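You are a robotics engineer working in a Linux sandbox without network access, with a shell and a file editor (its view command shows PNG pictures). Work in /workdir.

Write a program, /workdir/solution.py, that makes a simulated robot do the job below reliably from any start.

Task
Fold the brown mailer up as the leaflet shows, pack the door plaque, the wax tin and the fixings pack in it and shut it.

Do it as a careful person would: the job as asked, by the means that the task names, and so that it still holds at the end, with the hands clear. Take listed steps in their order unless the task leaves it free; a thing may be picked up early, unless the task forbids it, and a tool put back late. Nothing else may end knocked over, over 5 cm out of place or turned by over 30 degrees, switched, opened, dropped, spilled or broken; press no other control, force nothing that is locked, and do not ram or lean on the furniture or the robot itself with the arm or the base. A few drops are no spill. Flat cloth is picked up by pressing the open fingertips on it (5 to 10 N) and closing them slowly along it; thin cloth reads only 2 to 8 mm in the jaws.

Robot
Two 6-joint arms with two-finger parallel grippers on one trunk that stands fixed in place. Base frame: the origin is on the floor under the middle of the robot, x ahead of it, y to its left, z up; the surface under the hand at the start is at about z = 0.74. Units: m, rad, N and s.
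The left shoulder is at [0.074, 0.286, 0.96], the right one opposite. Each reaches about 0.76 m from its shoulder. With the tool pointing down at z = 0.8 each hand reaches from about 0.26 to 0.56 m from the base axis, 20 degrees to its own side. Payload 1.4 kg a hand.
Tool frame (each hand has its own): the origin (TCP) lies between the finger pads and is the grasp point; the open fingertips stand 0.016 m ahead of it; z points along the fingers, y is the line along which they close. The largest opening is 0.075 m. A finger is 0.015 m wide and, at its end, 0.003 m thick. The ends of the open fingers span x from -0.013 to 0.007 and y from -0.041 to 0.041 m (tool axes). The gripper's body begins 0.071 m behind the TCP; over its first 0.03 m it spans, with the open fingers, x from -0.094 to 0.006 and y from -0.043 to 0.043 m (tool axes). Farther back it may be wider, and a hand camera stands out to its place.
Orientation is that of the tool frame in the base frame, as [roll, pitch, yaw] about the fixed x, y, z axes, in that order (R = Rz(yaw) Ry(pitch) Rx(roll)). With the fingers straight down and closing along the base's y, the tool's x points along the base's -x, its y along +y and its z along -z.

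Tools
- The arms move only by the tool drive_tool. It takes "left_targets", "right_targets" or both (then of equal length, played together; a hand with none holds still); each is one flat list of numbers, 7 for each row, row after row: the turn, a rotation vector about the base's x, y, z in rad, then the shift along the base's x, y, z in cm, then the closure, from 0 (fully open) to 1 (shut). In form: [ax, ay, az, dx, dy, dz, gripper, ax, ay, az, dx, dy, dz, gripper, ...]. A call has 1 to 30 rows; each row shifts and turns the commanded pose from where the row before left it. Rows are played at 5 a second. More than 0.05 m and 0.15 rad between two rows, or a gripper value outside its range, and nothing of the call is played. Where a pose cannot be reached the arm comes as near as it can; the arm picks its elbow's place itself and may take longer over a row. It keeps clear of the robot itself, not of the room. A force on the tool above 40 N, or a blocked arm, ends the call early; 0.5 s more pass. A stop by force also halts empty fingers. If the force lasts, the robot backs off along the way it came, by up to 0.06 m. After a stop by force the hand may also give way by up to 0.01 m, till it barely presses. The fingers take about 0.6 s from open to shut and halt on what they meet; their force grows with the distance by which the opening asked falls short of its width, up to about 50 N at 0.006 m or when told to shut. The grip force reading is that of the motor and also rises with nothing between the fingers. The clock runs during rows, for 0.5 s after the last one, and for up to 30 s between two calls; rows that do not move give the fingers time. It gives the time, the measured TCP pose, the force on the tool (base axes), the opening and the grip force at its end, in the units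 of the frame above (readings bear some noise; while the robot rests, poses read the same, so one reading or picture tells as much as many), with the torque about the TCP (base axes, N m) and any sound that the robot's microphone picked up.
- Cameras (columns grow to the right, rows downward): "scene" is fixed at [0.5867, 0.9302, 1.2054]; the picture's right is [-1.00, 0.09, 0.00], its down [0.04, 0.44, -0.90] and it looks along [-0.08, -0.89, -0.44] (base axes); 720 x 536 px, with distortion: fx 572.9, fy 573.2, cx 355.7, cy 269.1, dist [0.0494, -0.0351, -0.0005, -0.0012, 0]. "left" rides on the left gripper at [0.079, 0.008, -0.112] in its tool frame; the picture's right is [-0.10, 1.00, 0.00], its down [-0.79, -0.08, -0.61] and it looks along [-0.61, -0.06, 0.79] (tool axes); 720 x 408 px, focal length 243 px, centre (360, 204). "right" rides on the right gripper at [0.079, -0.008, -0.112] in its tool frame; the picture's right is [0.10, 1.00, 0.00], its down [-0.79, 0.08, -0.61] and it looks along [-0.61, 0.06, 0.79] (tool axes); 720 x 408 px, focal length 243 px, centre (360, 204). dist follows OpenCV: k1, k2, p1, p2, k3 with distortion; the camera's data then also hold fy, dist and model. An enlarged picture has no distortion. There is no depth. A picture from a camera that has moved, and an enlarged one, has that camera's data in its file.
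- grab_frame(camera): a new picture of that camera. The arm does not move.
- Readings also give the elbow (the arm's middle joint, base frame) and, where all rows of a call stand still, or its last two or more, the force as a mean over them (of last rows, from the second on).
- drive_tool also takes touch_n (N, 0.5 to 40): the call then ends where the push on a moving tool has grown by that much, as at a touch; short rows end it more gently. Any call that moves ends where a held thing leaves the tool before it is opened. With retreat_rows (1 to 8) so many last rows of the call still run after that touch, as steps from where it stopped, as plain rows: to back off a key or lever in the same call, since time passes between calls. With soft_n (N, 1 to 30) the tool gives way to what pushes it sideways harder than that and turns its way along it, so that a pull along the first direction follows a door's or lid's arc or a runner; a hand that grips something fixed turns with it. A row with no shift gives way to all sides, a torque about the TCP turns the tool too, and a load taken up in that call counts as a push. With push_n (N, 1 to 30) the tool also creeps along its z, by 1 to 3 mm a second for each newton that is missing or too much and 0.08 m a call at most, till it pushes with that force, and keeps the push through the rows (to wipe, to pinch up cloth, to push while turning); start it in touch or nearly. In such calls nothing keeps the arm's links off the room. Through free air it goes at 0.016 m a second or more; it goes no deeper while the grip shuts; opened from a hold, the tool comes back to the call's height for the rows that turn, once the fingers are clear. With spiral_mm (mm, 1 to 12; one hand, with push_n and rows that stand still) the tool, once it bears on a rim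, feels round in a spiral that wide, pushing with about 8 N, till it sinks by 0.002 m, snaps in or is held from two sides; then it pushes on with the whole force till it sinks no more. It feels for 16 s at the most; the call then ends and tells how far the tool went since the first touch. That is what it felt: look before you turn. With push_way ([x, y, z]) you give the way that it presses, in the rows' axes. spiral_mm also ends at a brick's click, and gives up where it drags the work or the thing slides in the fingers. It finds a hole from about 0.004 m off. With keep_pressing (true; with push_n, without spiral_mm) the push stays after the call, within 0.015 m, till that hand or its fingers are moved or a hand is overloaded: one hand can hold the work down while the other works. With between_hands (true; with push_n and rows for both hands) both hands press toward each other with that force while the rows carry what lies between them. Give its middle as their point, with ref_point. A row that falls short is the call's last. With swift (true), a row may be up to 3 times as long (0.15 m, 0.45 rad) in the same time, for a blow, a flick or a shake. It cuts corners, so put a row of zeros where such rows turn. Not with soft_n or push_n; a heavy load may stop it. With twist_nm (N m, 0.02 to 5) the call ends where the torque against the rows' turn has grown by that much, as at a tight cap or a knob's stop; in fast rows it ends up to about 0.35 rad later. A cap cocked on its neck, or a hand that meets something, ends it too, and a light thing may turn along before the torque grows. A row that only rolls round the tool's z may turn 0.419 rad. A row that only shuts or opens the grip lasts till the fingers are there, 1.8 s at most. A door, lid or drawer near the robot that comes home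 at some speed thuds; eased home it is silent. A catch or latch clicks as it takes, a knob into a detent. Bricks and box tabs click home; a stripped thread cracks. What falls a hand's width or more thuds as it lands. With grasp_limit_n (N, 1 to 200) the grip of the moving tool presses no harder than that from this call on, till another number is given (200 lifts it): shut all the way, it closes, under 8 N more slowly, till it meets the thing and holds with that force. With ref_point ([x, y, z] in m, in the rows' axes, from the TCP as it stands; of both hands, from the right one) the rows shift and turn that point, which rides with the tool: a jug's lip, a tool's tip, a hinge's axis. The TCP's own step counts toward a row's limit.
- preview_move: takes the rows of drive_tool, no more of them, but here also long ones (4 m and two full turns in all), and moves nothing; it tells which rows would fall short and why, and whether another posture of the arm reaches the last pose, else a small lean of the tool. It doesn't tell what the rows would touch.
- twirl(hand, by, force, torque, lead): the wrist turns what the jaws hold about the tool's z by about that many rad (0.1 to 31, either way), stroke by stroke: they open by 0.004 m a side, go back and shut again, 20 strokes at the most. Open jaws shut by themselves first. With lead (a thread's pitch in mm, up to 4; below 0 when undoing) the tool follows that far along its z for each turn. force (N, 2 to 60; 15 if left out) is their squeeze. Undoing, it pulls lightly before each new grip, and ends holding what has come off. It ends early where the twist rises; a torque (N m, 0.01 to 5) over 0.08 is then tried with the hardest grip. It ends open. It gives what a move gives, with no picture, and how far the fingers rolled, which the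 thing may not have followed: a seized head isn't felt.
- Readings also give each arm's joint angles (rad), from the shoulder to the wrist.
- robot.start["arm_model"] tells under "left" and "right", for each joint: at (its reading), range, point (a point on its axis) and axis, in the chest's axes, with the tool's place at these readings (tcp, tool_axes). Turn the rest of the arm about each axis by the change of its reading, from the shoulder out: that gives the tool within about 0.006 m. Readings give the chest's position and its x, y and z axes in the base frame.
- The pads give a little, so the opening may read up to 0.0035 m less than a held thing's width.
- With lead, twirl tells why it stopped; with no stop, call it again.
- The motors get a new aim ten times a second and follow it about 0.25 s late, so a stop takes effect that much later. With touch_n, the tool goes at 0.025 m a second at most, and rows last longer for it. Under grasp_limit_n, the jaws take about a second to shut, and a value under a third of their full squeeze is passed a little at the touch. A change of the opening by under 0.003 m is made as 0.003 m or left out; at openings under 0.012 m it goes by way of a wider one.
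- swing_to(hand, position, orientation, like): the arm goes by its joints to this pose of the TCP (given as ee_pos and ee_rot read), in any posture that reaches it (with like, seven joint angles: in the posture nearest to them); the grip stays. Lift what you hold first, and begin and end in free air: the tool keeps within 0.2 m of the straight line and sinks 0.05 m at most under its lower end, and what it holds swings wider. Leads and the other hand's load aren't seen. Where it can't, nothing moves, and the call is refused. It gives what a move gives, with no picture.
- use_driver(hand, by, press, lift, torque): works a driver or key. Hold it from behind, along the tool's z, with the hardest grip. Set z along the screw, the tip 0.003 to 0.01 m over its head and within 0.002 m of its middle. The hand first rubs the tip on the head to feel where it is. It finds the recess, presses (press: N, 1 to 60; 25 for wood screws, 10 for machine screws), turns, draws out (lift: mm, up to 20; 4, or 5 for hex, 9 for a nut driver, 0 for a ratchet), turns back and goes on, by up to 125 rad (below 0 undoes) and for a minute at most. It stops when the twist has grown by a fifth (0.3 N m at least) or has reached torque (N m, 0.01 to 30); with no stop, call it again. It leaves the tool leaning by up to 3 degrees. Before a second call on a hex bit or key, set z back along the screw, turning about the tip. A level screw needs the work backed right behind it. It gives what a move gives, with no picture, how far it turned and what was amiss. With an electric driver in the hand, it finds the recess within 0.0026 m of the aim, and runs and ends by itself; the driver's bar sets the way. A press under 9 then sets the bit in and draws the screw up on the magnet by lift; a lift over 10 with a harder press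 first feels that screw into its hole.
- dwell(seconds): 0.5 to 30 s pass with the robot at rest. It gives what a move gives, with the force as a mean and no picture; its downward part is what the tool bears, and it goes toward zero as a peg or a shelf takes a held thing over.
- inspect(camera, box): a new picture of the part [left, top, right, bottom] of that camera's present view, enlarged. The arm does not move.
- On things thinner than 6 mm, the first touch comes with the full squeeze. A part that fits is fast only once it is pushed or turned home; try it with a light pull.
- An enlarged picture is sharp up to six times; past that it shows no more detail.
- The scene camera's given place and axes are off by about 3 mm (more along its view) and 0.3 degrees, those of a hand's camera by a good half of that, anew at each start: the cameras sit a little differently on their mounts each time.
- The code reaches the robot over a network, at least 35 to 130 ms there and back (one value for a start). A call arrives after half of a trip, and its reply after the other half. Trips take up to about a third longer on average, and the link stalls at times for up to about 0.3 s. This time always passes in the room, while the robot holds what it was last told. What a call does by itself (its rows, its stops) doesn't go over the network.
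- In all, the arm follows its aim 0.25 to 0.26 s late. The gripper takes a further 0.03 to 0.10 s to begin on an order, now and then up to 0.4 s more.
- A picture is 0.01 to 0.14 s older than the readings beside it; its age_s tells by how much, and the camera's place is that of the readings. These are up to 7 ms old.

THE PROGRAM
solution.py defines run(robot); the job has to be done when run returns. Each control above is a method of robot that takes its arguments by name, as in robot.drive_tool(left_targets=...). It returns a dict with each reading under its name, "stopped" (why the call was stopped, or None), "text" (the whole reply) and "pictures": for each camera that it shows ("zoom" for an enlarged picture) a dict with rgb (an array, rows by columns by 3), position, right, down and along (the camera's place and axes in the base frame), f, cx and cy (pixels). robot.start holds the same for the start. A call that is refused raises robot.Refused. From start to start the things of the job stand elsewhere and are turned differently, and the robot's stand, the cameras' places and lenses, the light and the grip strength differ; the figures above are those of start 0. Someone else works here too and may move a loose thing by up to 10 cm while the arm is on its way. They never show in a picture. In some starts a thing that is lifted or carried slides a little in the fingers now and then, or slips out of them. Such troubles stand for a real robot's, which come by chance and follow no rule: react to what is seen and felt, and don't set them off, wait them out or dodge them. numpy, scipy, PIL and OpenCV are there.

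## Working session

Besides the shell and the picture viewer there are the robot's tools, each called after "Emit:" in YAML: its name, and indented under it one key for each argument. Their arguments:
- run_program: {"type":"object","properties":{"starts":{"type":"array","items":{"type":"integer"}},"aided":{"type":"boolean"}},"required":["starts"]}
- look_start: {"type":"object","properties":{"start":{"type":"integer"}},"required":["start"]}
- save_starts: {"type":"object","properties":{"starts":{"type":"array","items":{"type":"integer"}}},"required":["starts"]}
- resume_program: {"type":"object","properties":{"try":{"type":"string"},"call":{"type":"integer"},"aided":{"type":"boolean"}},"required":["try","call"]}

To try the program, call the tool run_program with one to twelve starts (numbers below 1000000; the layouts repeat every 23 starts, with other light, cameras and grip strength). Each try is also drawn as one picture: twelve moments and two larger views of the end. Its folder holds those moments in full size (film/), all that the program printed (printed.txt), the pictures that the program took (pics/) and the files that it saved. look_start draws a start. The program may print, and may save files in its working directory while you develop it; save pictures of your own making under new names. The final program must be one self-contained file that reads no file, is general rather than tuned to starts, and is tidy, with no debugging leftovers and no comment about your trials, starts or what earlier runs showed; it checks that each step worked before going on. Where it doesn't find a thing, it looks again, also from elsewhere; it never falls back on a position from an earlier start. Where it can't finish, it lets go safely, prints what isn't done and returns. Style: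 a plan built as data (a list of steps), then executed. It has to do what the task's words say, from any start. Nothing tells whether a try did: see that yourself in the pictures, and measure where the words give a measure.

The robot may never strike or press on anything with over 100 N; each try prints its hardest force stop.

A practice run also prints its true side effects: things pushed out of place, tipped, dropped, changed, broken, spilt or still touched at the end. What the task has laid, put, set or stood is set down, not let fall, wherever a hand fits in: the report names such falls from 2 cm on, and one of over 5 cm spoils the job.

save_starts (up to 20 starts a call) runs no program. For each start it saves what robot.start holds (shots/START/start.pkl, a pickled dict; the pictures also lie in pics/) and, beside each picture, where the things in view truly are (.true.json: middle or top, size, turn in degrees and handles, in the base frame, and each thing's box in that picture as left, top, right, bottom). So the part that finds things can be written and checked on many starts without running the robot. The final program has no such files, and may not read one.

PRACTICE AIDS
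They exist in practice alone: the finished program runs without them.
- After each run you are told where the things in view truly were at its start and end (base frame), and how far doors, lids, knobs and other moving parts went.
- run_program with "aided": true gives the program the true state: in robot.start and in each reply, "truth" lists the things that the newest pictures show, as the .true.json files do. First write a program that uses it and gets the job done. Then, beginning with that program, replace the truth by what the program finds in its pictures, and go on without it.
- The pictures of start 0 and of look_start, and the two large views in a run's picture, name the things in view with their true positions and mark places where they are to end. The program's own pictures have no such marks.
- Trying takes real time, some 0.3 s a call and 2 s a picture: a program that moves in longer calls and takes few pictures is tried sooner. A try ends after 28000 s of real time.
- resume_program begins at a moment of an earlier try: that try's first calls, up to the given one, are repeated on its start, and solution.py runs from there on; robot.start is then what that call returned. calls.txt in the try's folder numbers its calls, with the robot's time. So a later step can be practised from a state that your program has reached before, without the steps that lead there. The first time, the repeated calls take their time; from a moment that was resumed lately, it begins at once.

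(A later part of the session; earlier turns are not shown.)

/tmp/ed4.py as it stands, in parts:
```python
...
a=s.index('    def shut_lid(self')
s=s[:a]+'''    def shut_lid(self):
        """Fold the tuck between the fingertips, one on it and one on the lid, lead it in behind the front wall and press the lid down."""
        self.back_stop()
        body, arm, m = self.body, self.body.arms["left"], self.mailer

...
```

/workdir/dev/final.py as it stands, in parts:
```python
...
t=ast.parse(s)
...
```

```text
truly, at the end (base frame, m): brown mailer middle [0.381, 0.147, 0.741], turned -96.0 degrees; order board middle [0.465, -0.164, 0.748], turned -85.0 degrees; brown mailer left wall top middle [0.393, 0.252, 0.815], turned to 81.1 degrees (shut 90.0, open 0.0); brown mailer left front ear middle [0.356, 0.256, 0.777], turned to 89.6 degrees (shut 90.0, open 0.0); brown mailer right wall top middle [0.37, 0.043, 0.815], turned to 83.4 degrees (shut 90.0, open 0.0); brown mailer left outer wall middle [0.393, 0.255, 0.778], turned to 89.7 degrees (shut 90.0, open 0.0); brown mailer left inner wall middle [0.392, 0.248, 0.78], turned to 98.3 degrees (shut 90.0, open 0.0); brown mailer left lid wing middle [0.392, 0.243, 0.785], turned to 90.6 degrees (shut 90.0, open 0.0); brown mailer right outer wall middle [0.369, 0.039, 0.778], turned to 89.7 degrees (shut 90.0, open 0.0); brown mailer right inner wall middle [0.37, 0.047, 0.779], turned to 96.0 degrees (shut 90.0, open 0.0); brown mailer right lid wing middle [0.371, 0.051, 0.785], turned to 89.4 degrees (shut 90.0, open 0.0); brown mailer lid middle [0.381, 0.147, 0.812], turned to 91.0 degrees (shut 90.0, open 0.0); brown mailer front wall middle [0.315, 0.155, 0.778], turned to 89.3 degrees (shut 90.0,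 open 0.0); brown mailer tuck flap middle [0.318, 0.154, 0.777], turned to 88.7 degrees (shut 90.0, open 0.0); blue t-shirt middle [0.61, -0.457, 0.751], its own corners (two of the hem, then the upper outer ends) [[0.565, -0.299, 0.749], [0.657, -0.299, 0.75], [0.71, -0.402, 0.75], [0.509, -0.402, 0.75]], the middle of its top edge [0.61, -0.274, 0.742], 29% lying open; brown mailer back wall middle [0.447, 0.14, 0.778], turned to 91.0 degrees (shut 90.0, open 0.0)
truly, parts that move: brown mailer right outer wall turns from 90 (shut) to 0 (open) degrees: 0 at the start, 0 to 89.9 on the way, 89.7 at the end; brown mailer right front ear turns from 90 (shut) to 0 (open) degrees: -0 at the start, -0 to 145 on the way, 89.6 at the end; brown mailer right wall top turns from 90 (shut) to 0 (open) degrees: 0 at the start, 0 to 98.2 on the way, 83.4 at the end; brown mailer front wall turns from 90 (shut) to 0 (open) degrees: 0 at the start, 0 to 127.1 on the way, 89.3 at the end; brown mailer right back ear turns from 90 (shut) to 0 (open) degrees: 0 at the start, -27.9 to 146.5 on the way, 89.6 at the end; brown mailer right inner wall turns from 90 (shut) to 0 (open) degrees: 0 at the start, 0 to 107.3 on the way, 96 at the end; brown mailer back wall turns from 90 (shut) to 0 (open) degrees: -0 at the start, -0 to 147.2 on the way, 91 at the end; brown mailer right lid wing turns from 90 (shut) to 0 (open) degrees: 0 at the start, 0 to 152.3 on the way, 89.4 at the end
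Trouble while trying to raise the left side wall: stopped in row 5 (right hand): the force on the tool passed its limit at 40 N (the readings are from after the stop); the commanded pose is now the measured one
The mailer is folded, packed and shut.

start 311: the program ran to its end; ended at 1111 s after 628 calls; force stops 0; side effects: none; picture: runs/099_start311/film.png
truly, at the start (base frame, m): brown mailer middle [0.416, 0.247, 0.741], turned -119.0 degrees; door plaque middle [0.379, -0.202, 0.765], turned -11.0 degrees; brown mailer inside top [0.419, 0.245, 0.743], turned -119.0 degrees; wax tin middle [0.398, -0.124, 0.765], turned -14.0 degrees; fixings pack middle [0.417, -0.046, 0.765], turned -19.0 degrees; order board middle [0.398, -0.124, 0.748], turned -14.0 degrees; brown mailer right front ear middle [0.261, 0.178, 0.741], turned to -0.0 degrees (shut 90.0, open 0.0); brown mailer right outer wall middle [0.346, 0.12, 0.741], turned to 0.0 degrees (shut 90.0, open 0.0); brown mailer right inner wall middle [0.307, 0.051, 0.741], turned to 0.0 degrees (shut 90.0, open 0.0); brown mailer right wall top middle [0.326, 0.085, 0.741], turned to 0.0 degrees (shut 90.0, open 0.0); brown mailer front wall middle [0.326, 0.297, 0.741], turned to 0.0 degrees (shut 90.0, open 0.0); brown mailer right back ear middle [0.439, 0.08, 0.741], turned to 0.0 degrees (shut 90.0, open 0.0); brown mailer right lid wing middle [0.535, 0.039, 0.741], turned to 0.0 degrees (shut 90.0, open 0.0); brown mailer back wall middle [0.506, 0.197, 0.741], turned to -0.0 degrees (shut 90.0, open 0.0); brown mailer left front ear middle [0.392, 0.415, 0.741], turned to -0.0 degrees (shut 90.0, open 0.0); brown mailer lid middle [0.595, 0.148, 0.741], turned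 to 0.0 degrees (shut 90.0, open 0.0)
truly, at the end (base frame, m): brown mailer middle [0.372, 0.142, 0.741], turned -97.0 degrees; order board middle [0.398, -0.124, 0.748], turned -14.0 degrees; brown mailer left wall top middle [0.385, 0.246, 0.815], turned to 81.1 degrees (shut 90.0, open 0.0); brown mailer right wall top middle [0.36, 0.037, 0.815], turned to 82.3 degrees (shut 90.0, open 0.0); brown mailer left front ear middle [0.348, 0.251, 0.777], turned to 89.6 degrees (shut 90.0, open 0.0); brown mailer left outer wall middle [0.385, 0.25, 0.778], turned to 89.7 degrees (shut 90.0, open 0.0); brown mailer left inner wall middle [0.384, 0.242, 0.78], turned to 98.3 degrees (shut 90.0, open 0.0); brown mailer left lid wing middle [0.384, 0.237, 0.785], turned to 91.9 degrees (shut 90.0, open 0.0); brown mailer right outer wall middle [0.359, 0.034, 0.778], turned to 89.7 degrees (shut 90.0, open 0.0); brown mailer right inner wall middle [0.36, 0.041, 0.779], turned to 97.1 degrees (shut 90.0, open 0.0); brown mailer lid middle [0.372, 0.142, 0.812], turned to 91.0 degrees (shut 90.0, open 0.0); brown mailer front wall middle [0.306, 0.15, 0.778], turned to 89.3 degrees (shut 90.0, open 0.0); brown mailer tuck flap middle [0.309, 0.149, 0.777], turned to 88.7 degrees (shut 90.0, open 0.0); brown mailer back wall middle [0.437, 0.134, 0.778], turned to 91.0 degrees (shut 90.0, open 0.0)
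truly, parts that move: brown mailer right front ear turns from 90 (shut) to 0 (open) degrees: -0 at the start, -0 to 145.6 on the way, 89.6 at the end; brown mailer right outer wall turns from 90 (shut) to 0 (open) degrees: 0 at the start, 0 to 90 on the way, 89.7 at the end; brown mailer right inner wall turns from 90 (shut) to 0 (open) degrees: 0 at the start, 0 to 104.3 on the way, 97.1 at the end; brown mailer right wall top turns from 90 (shut) to 0 (open) degrees: 0 at the start, 0 to 98.2 on the way, 82.3 at the end; brown mailer front wall turns from 90 (shut) to 0 (open) degrees: 0 at the start, 0 to 133.3 on the way, 89.3 at the end; brown mailer right back ear turns from 90 (shut) to 0 (open) degrees: 0 at the start, -34.6 to 147.8 on the way, 89.6 at the end; brown mailer right lid wing turns from 90 (shut) to 0 (open) degrees: 0 at the start, 0 to 153.9 on the way, 90.5 at the end; brown mailer back wall turns from 90 (shut) to 0 (open) degrees: -0 at the start, -0 to 148.8 on the way, 91 at the end
The mailer is folded, packed and shut.
```

```bash
cd /workdir
ls runs/099_start300/pics | tail -22 | tr '\n' ' '; echo; tail -95 runs/099_start306/calls.txt | tr '\n' ';' | cut -c1-2500; echo; ls runs/099_start306/pics | grep png | tail -40 | tr '\n' ' '
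```

```text
610_left.json 610_left.png 611_right.json 611_right.png 616_zoom.json 616_zoom.png 617_left.json 617_left.png 618_right.json 618_right.png 625_zoom.json 625_zoom.png 626_left.json 626_left.png 627_right.json 627_right.png 653_zoom.json 653_zoom.png 654_left.json 654_left.png 655_right.json 655_right.png 
418 809.0 s drive_tool;419 810.5 s drive_tool;420 812.1 s dwell;421 813.3 s drive_tool;422 815.0 s drive_tool;423 817.7 s dwell;424 818.8 s drive_tool;425 819.8 s drive_tool;426 823.9 s drive_tool;427 826.4 s drive_tool;428 827.3 s swing_to;429 831.1 s drive_tool;430 834.1 s drive_tool;431 834.9 s swing_to;432 835.1 s inspect;433 835.3 s grab_frame;434 835.5 s grab_frame;435 840.1 s drive_tool;436 841.0 s swing_to;437 841.2 s grab_frame;438 848.9 s drive_tool;439 849.8 s swing_to;440 851.1 s drive_tool;441 852.2 s dwell;442 853.3 s drive_tool;443 854.3 s drive_tool;444 855.4 s drive_tool;445 855.5 s grab_frame;446 857.9 s drive_tool;447 863.4 s drive_tool;448 864.5 s dwell;449 865.5 s swing_to;450 866.3 s swing_to;451 869.0 s drive_tool;452 869.8 s swing_to;453 872.5 s drive_tool;454 873.3 s swing_to;455 873.5 s inspect;456 873.7 s grab_frame;457 873.8 s grab_frame;458 874.8 s inspect;459 875.0 s grab_frame;460 875.2 s grab_frame;461 879.7 s drive_tool;462 880.6 s swing_to;463 880.7 s grab_frame;464 884.1 s swing_to;465 884.9 s swing_to;466 888.6 s drive_tool;467 889.5 s swing_to;468 889.6 s inspect;469 889.8 s grab_frame;470 890.0 s grab_frame;471 891.0 s inspect;472 891.1 s grab_frame;473 891.3 s grab_frame;474 897.2 s drive_tool;475 898.0 s swing_to;476 898.1 s grab_frame;477 902.0 s swing_to;478 902.9 s swing_to;479 908.0 s drive_tool;480 908.8 s swing_to;481 908.9 s inspect;482 909.1 s grab_frame;483 909.5 s grab_frame;484 910.4 s inspect;485 910.6 s grab_frame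;486 910.8 s grab_frame;487 914.1 s drive_tool;488 914.9 s swing_to;489 915.1 s grab_frame;490 918.7 s swing_to;491 919.6 s swing_to;492 922.0 s drive_tool;493 922.9 s swing_to;494 923.0 s inspect;495 923.2 s grab_frame;496 923.4 s grab_frame;497 924.3 s inspect;498 924.5 s grab_frame;499 924.7 s grab_frame;500 928.8 s drive_tool;501 929.6 s swing_to;502 934.7 s drive_tool;503 935.6 s swing_to;504 935.7 s grab_frame;505 939.3 s swing_to;506 940.2 s swing_to;507 945.3 s drive_tool;508 946.1 s swing_to;509 949.4 s drive_tool;510 950.2 s swing_to;511 951.1 s swing_to;512 952.0 s swing_to;

435_left.png 436_right.png 441_zoom.png 442_right.png 460_zoom.png 461_left.png 462_right.png 482_zoom.png 483_left.png 484_right.png 487_right.png 495_right.png 506_zoom.png 507_left.png 508_right.png 509_zoom.png 510_left.png 511_right.png 514_right.png 519_zoom.png 520_left.png 521_right.png 522_zoom.png 523_left.png 524_right.png 527_right.png 532_zoom.png 533_left.png 534_right.png 535_zoom.png 536_left.png 537_right.png 541_right.png 546_zoom.png 547_left.png 548_right.png 549_zoom.png 550_left.png 551_right.png 556_left.png 
```

View /workdir/runs/099_start307/film.png

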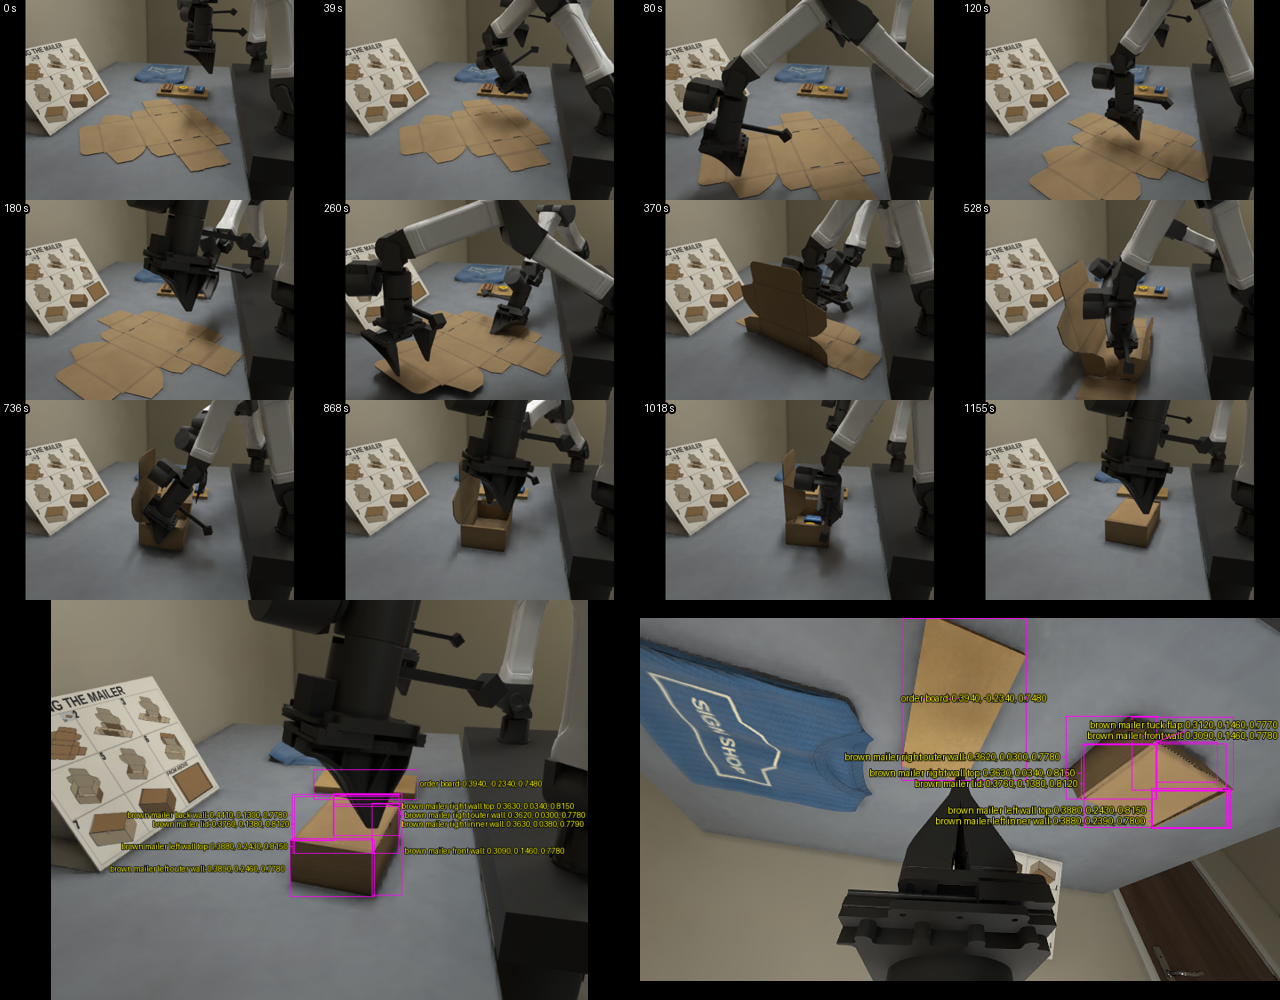

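```bash
cd /workdir && python3 - <<'E'
import cv2,numpy as np,glob
d='runs/099_start306/'
I=[cv2.resize(cv2.imread(d+'pics/'+n+'.png'),(720,408)) for n in('487_right','495_right','514_right','527_right')]
cv2.imwrite('v/a.jpg',np.vstack([np.hstack(I[:2]),np.hstack(I[2:])]))
E
for r in 096_start214 092_start122 087_start53; do echo $r; grep -A12 "== pack the door plaque" runs/$r/log.txt | cut -c1-170 | grep -v "^   see"; done
```

```text
096_start214
== pack the door plaque 
   thing#447 door plaque 0.62 [231,-195,765] err [4,9,0] 0
   thing#447 wax tin 0.96 [303,-209,765] err [-3,3,0] -84
   thing#447 fixings pack 0.73 [383,-218,765] err [-3,2,0] 4
grasp door plaque right 87 4 6.0 [ 0.6  0.2  2.4  0.5  1.4 -1. ]
   thing#453 door plaque 0.82 [223,-196,765] err [-4,8,0] 1
#454 t844 board R[371,-168,21] e[0,-2,-1] F[0,0,3] gap72.6/0N | RI=96 | 398,170,-91.3  
#456 t848 grasp R[371,-168,21] e[0,-2,-1] F[0,0,1] gap50.5/11N | RI=96 | 398,170,-91.3  
#459 t858 over R[-56,-1,108] e[3,-2,-4] F[3,-2,-2] gap50.5/11N | front=89 back=89 lid=1 tuck=1 | 398,170,-91.0  
      door plaque  [-53,-4,112] 260 tilt 27
overhang 0.8 -9.0
#466 t867 down R[-45,4,12] e[2,1,8] F[-2,2,4] gap49.8/14N | front=89 back=89 lid=1 RI=96 | 398,170,-91.3  MISS 15
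092_start122
== pack the door plaque 
   thing#436 door plaque 0.63 [233,-202,765] err [6,2,0] 0
   thing#436 wax tin 0.96 [305,-217,765] err [-1,-5,0] -84
   thing#436 fixings pack 0.75 [385,-226,765] err [-1,-6,0] 2
grasp door plaque right 87 4 6.0 [ 0.6  0.2  2.4  0.5  1.4 -1. ]
   thing#443 door plaque 0.79 [225,-206,765] err [-2,-2,0] 0
#444 t795 board R[383,-166,21] e[0,-2,0] F[0,-1,4] gap72.1/0N | RI=96 | 389,177,-90.0  
#446 t799 grasp R[383,-167,21] e[0,-3,-1] F[0,2,2] gap50.7/12N | RI=96 | 389,177,-90.0  
#449 t807 over R[-49,2,108] e[3,-1,-4] F[3,-2,0] gap50.7/12N | front=89 back=89 lid=1 | 389,177,-90.0  
      door plaque  [-51,0,110] 260 tilt 27
overhang 0.78 -2.2
#456 t816 down R[-42,5,11] e[1,3,6] F[0,1,5] gap49.6/10N | front=89 back=89 lid=1 RI=96 | 387,175,-89.7  MISS 13
087_start53
== pack the door plaque 
   thing#440 door plaque 0.62 [233,-204,765] err [6,0,0] 0
   thing#440 wax tin 0.92 [305,-212,765] err [-1,0,0] -84
   thing#440 fixings pack 0.71 [383,-222,765] err [-3,-2,0] 0
grasp door plaque right 87 -4 6.0 [ 0.6  0.3  2.4  0.6  1.5 -0.9]
   thing#448 door plaque 0.75 [223,-203,765] err [-4,1,0] 0
#449 t822 board R[379,-166,21] e[1,-1,0] F[1,-1,5] gap72.0/0N | RT=84 RI=96 | 393,172,-90.8  
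#451 t826 grasp R[379,-167,21] e[1,-2,-1] F[1,0,-1] gap50.4/13N | RT=84 RI=96 | 393,172,-90.8  
#454 t834 over R[-54,-1,105] e[3,-3,-7] F[0,0,0] gap50.4/13N | front=89 back=89 lid=1 RT=84 | 393,172,-91.0  
      door plaque  [-54,-4,110] 258 tilt 34
overhang 0.72 2.6
#461 t843 down R[-46,-7,10] e[7,-4,5] F[2,-2,6] gap49.9/9N | front=89 back=89 lid=1 RI=96 | 392,170,-90.3  MISS 8
```

View /workdir/v/a.jpg

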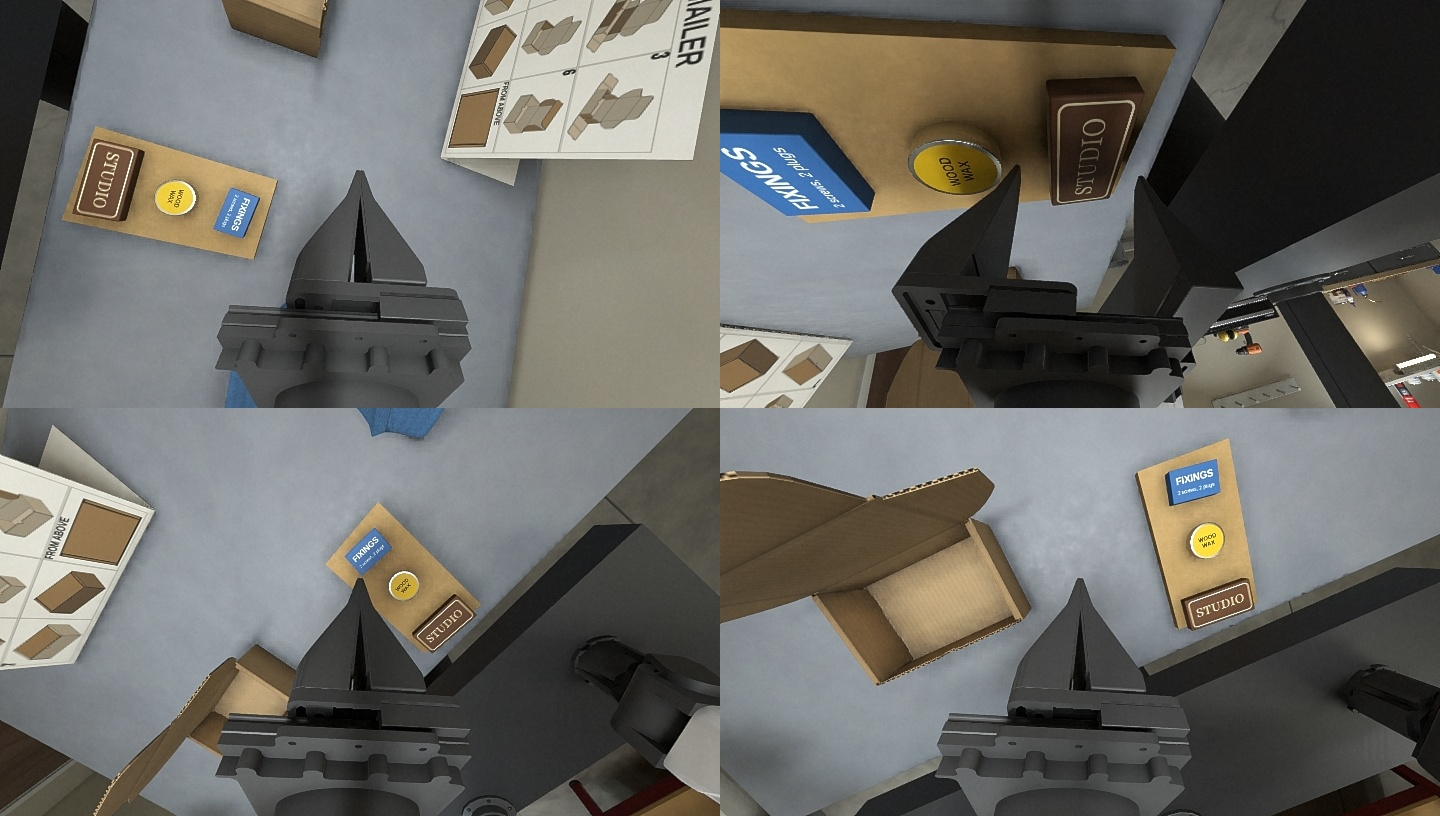

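```bash
cd /workdir && cat > solution.py <<'E'
import cv2
def run(robot):
    s=robot.start
    print(s['text'])
    r=robot.grab_frame(camera='right'); cv2.imwrite('p1.png',r['pictures']['right']['rgb'][:,:,::-1])
    print([ (t['name'],t['centre'],t['yaw'],t['tilt']) for t in r.get('truth',[]) if 'mailer' not in t['name']])
    r=robot.inspect(camera='right',box=[250,100,500,260]); cv2.imwrite('p2.png',r['pictures']['zoom']['rgb'][:,:,::-1])
    r=robot.grab_frame(camera='scene'); cv2.imwrite('p3.png',r['pictures']['scene']['rgb'][:,:,::-1])
    r=robot.grab_frame(camera='left'); cv2.imwrite('p4.png',r['pictures']['left']['rgb'][:,:,::-1])
    print(robot.dwell(seconds=1)['text'])
    print(s['arm_model']['right']['range'] if 'arm_model' in s else '')
E
```

```text
(no output)
```

Emit:
resume_program:
  try: "099_start306"
  call: 446
  aided: true

```text
start 306: the program ran to its end; ended at 860 s after 5 calls; force stops 0; side effects: mailer board is still touched; picture: runs/100_start306/film.png
truly, at the start (base frame, m): brown mailer middle [0.293, 0.131, 0.741], turned -103.0 degrees; door plaque middle [0.227, -0.204, 0.765], turned -93.0 degrees; brown mailer inside top [0.297, 0.131, 0.743], turned -103.0 degrees; wax tin middle [0.306, -0.212, 0.765], turned -96.0 degrees; fixings pack middle [0.386, -0.22, 0.765], turned -101.0 degrees; brown mailer back wall middle [0.394, 0.108, 0.741], turned to -0.0 degrees (shut 90.0, open 0.0); brown mailer front wall middle [0.193, 0.155, 0.741], turned to 0.0 degrees (shut 90.0, open 0.0); brown mailer right outer wall middle [0.26, -0.01, 0.741], turned to 0.0 degrees (shut 90.0, open 0.0); brown mailer left outer wall middle [0.326, 0.273, 0.741], turned to 0.0 degrees (shut 90.0, open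 0.0); brown mailer right back ear middle [0.362, -0.023, 0.741], turned to 0.0 degrees (shut 90.0, open 0.0); brown mailer left back ear middle [0.423, 0.24, 0.741], turned to 0.0 degrees (shut 90.0, open 0.0); order board middle [0.306, -0.212, 0.748], turned -96.0 degrees; brown mailer right front ear middle [0.163, 0.023, 0.741], turned to -0.0 degrees (shut 90.0, open 0.0); brown mailer lid middle [0.492, 0.085, 0.741], turned to 0.0 degrees (shut 90.0, open 0.0); brown mailer left front ear middle [0.225, 0.286, 0.741], turned to -0.0 degrees (shut 90.0, open 0.0); brown mailer right wall top middle [0.251, -0.049, 0.741], turned to 0.0 degrees (shut 90.0, open 0.0)
truly, at the end (base frame, m): brown mailer middle [0.392, 0.17, 0.741], turned -91.0 degrees; door plaque middle [0.227, -0.204, 0.765], turned -93.0 degrees; wax tin middle [0.306, -0.212, 0.765], turned -96.0 degrees; fixings pack middle [0.386, -0.22, 0.765], turned -101.0 degrees; order board middle [0.306, -0.212, 0.748], turned -96.0 degrees; brown mailer left lid wing middle [0.462, 0.294, 0.88], turned to -0.0 degrees (shut 90.0, open 0.0); brown mailer left wall top middle [0.394, 0.275, 0.815], turned to 80.4 degrees (shut 90.0, open 0.0); brown mailer right front ear middle [0.354, 0.066, 0.777], turned to 89.6 degrees (shut 90.0, open 0.0); brown mailer left outer wall middle [0.394, 0.279, 0.778], turned to 89.7 degrees (shut 90.0, open 0.0); brown mailer left inner wall middle [0.394, 0.272, 0.78], turned to 98.9 degrees (shut 90.0, open 0.0); brown mailer right outer wall middle [0.391, 0.062, 0.778], turned to 89.7 degrees (shut 90.0, open 0.0); brown mailer right wall top middle [0.391, 0.065, 0.815], turned to 82.7 degrees (shut 90.0, open 0.0); brown mailer right inner wall middle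 [0.391, 0.069, 0.779], turned to 96.7 degrees (shut 90.0, open 0.0); brown mailer right back ear middle [0.428, 0.064, 0.777], turned to 89.6 degrees (shut 90.0, open 0.0); brown mailer right lid wing middle [0.458, 0.045, 0.88], turned to 0.0 degrees (shut 90.0, open 0.0); brown mailer tuck flap middle [0.459, 0.169, 0.977], turned to 0.4 degrees (shut 90.0, open 0.0)
truly, parts that move: brown mailer back wall turns from 90 (shut) to 0 (open) degrees: -0 at the start, -0 to 147.3 on the way, 89.1 at the end; brown mailer front wall turns from 90 (shut) to 0 (open) degrees: 0 at the start, 0 to 132.4 on the way, 89.2 at the end; brown mailer right outer wall turns from 90 (shut) to 0 (open) degrees: 0 at the start, 0 to 90.2 on the way, 89.7 at the end; brown mailer left outer wall turns from 90 (shut) to 0 (open) degrees: 0 at the start, 0 to 90.3 on the way, 89.7 at the end; brown mailer right back ear turns from 90 (shut) to 0 (open) degrees: 0 at the start, -28.4 to 148 on the way, 89.6 at the end; brown mailer left back ear turns from 90 (shut) to 0 (open) degrees: 0 at the start, -28.4 to 140.5 on the way, 89.6 at the end; brown mailer right front ear turns from 90 (shut) to 0 (open) degrees: -0 at the start, -0 to 143.9 on the way, 89.6 at the end; brown mailer lid turns from 90 (shut) to 0 (open) degrees: 0 at the start, -17.1 to 32 on the way, 1.2 at the end
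clock: 857.9
left_ee_pos: [0.2982, 0.5003, 0.9884]
left_ee_rot: [3.131, 0.23, -2.414]
left_force: [-1.0, -0.2, 0.0]
left_torque: [0.04, 0.02, 0.04]
left_finger_gap: 0.0
left_grasp_force: 0.1
left_joint angles: [-0.693, 0.103, 0.0, 1.669, 1.138, 1.59, 0.033]
left_elbow: [0.0962, 0.3301, 1.2229]
right_ee_pos: [0.2262, -0.2087, 0.7833]
right_ee_rot: [2.843, 0.349, -1.695]
right_force: [-0.9, -0.3, 9.2]
right_torque: [-0.03, -0.32, -0.01]
right_finger_gap: 0.0718
right_grasp_force: 0.0
right_joint angles: [0.328, 0.218, 0.0, 2.487, 0.572, 1.134, -1.203]
right_elbow: [0.1329, -0.2749, 1.2179]
right joints allow a turn about the tool's z of: [3.142, -0.349]
chest position: [0.0001, -0.0001, 0.96]
chest axes: [[1.0, 0.0, 0.0001], [0.0, 1.0, -0.0001], [-0.0001, 0.0001, 1.0]]
[('door plaque', [0.227, -0.204, 0.765], -93.0, 0), ('wax tin', [0.306, -0.212, 0.765], -96.0, 0), ('fixings pack', [0.386, -0.22, 0.765], -101.0, 0), ('order board', [0.306, -0.212, 0.748], -96.0, 0)]
clock: 860.2
left_ee_pos: [0.2982, 0.5003, 0.9884]
left_ee_rot: [3.131, 0.23, -2.414]
left_force: [-0.3, -0.2, -1.4]
left_mean force: [-0.23, -0.67, -0.3]
left_torque: [0.02, 0.02, 0.04]
left_finger_gap: 0.0
left_grasp_force: 0.0
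left_joint angles: [-0.693, 0.103, 0.0, 1.669, 1.138, 1.59, 0.033]
left_elbow: [0.0962, 0.3301, 1.2229]
right_ee_pos: [0.2263, -0.2087, 0.7833]
right_ee_rot: [2.843, 0.349, -1.696]
right_force: [-0.4, -1.4, 10.2]
right_mean force: [-0.26, -1.53, 10.65]
right_torque: [-0.06, -0.34, -0.03]
right_finger_gap: 0.0718
right_grasp_force: 0.1
right_joint angles: [0.328, 0.218, 0.0, 2.487, 0.571, 1.134, -1.201]
right_elbow: [0.1329, -0.2749, 1.2179]
chest position: [0.0001, -0.0001, 0.96]
chest axes: [[1.0, 0.0, 0.0001], [0.0, 1.0, -0.0001], [-0.0001, 0.0001, 1.0]]
[[-2.58309, 3.01942], [-1.53589, 2.05949], [0.0, 0.0], [0.03491, 3.05433], [-1.53589, 1.53589], [0.03491, 3.10669], [-2.05949, 2.05949]]
```

```bash
cd /workdir && cp bak/final_099.py solution.py; d=$(ls -d runs/1*_start306 | tail -1); echo $d; python3 - <<E
import cv2,numpy as np
I=[cv2.resize(cv2.imread('$d/p%d.png'%k),(720,440)) for k in(1,2,3,4)]
cv2.imwrite('v/a.jpg',np.vstack([np.hstack(I[:2]),np.hstack(I[2:])]))
E
```

```text
runs/100_start306
```

View /workdir/v/a.jpg

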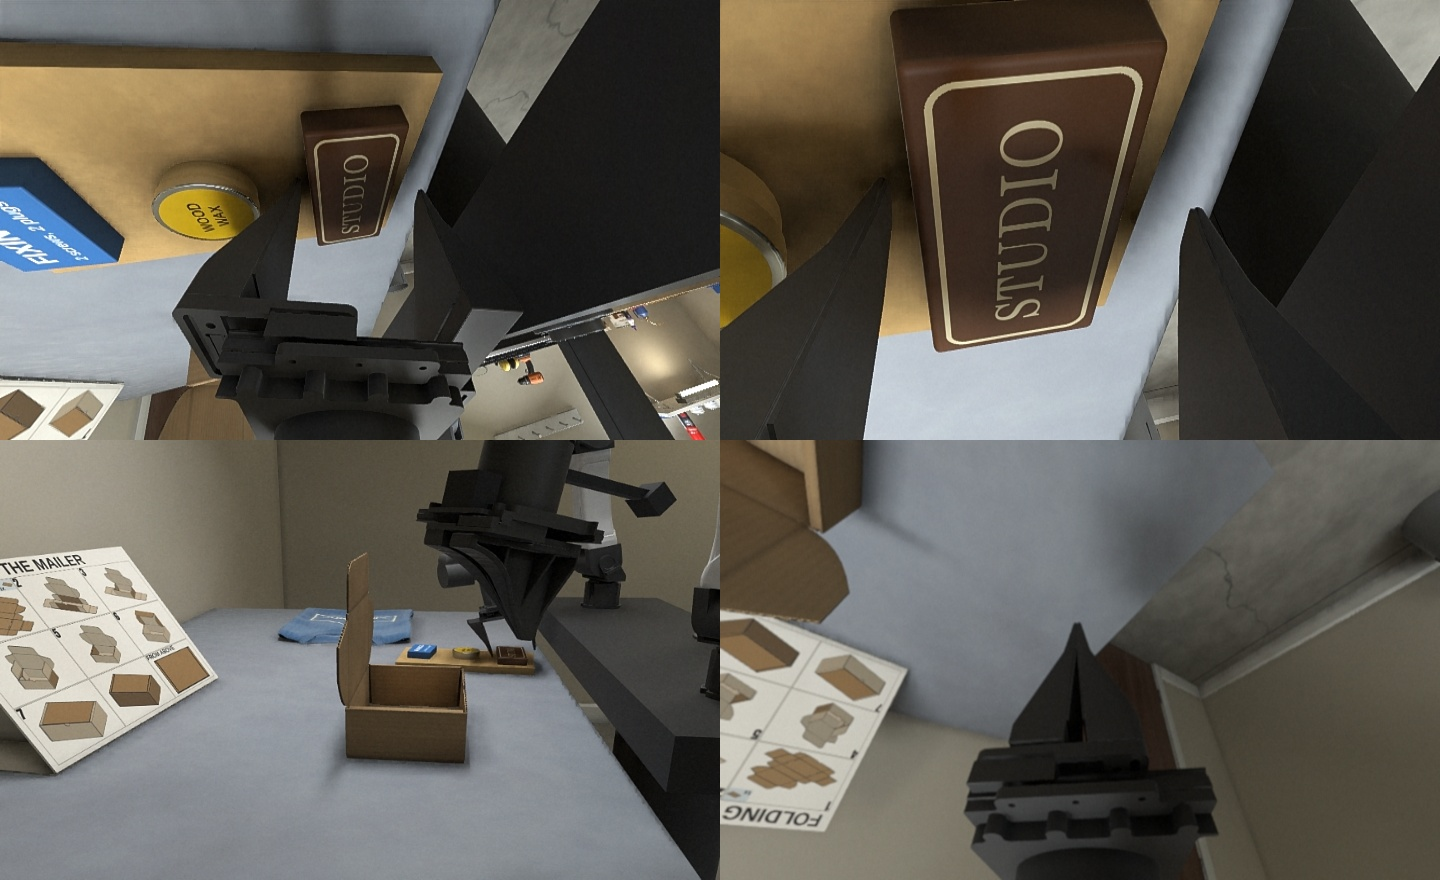

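```bash
cd /workdir && cmp solution.py bak/final_099.py && echo same && wc -l solution.py dev/*.py && ls runs | tail -15
```

```text
same
  1773 solution.py
    88 dev/aid.py
    66 dev/base.py
    39 dev/cal0.py
   404 dev/core.py
   285 dev/core_old.py
    12 dev/d2.py
    16 dev/d3.py
    15 dev/d4.py
    69 dev/dbg.py
    30 dev/design.py
    77 dev/dry.py
    26 dev/dry2.py
    15 dev/e1.py
     8 dev/e10.py
    17 dev/e11.py
     8 dev/e12.py
     8 dev/e13.py
    10 dev/e14.py
    21 dev/e2.py
    28 dev/e3.py
    14 dev/e4.py
    17 dev/e5.py
    14 dev/e6.py
    13 dev/e7.py
    35 dev/e8.py
    17 dev/e9.py
    25 dev/final.py
    35 dev/geom.py
   187 dev/job.py
    26 dev/kin.py
    15 dev/lib.py
    93 dev/model.py
    89 dev/off.py
    15 dev/off2.py
    90 dev/plan.py
   659 dev/steps.py
     6 dev/sub.py
    11 dev/t1.py
    15 dev/t10.py
    10 dev/t2.py
     6 dev/t3.py
    10 dev/t4.py
    20 dev/t5.py
    14 dev/t6.py
    16 dev/t7.py
    21 dev/t8.py
     8 dev/t9.py
    20 dev/vis0.py
    13 dev/vis1.py
   391 dev/vision.py
    29 dev/vt.py
    14 dev/vt2.py
    16 dev/vt3.py
    14 dev/vt4.py
     2 dev/x.py
  4995 total
097_start209
098_start209
099_start300
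099_start301
099_start302
099_start303
099_start304
099_start305
099_start306
099_start307
099_start308
099_start309
099_start310
099_start311
100_start306
```

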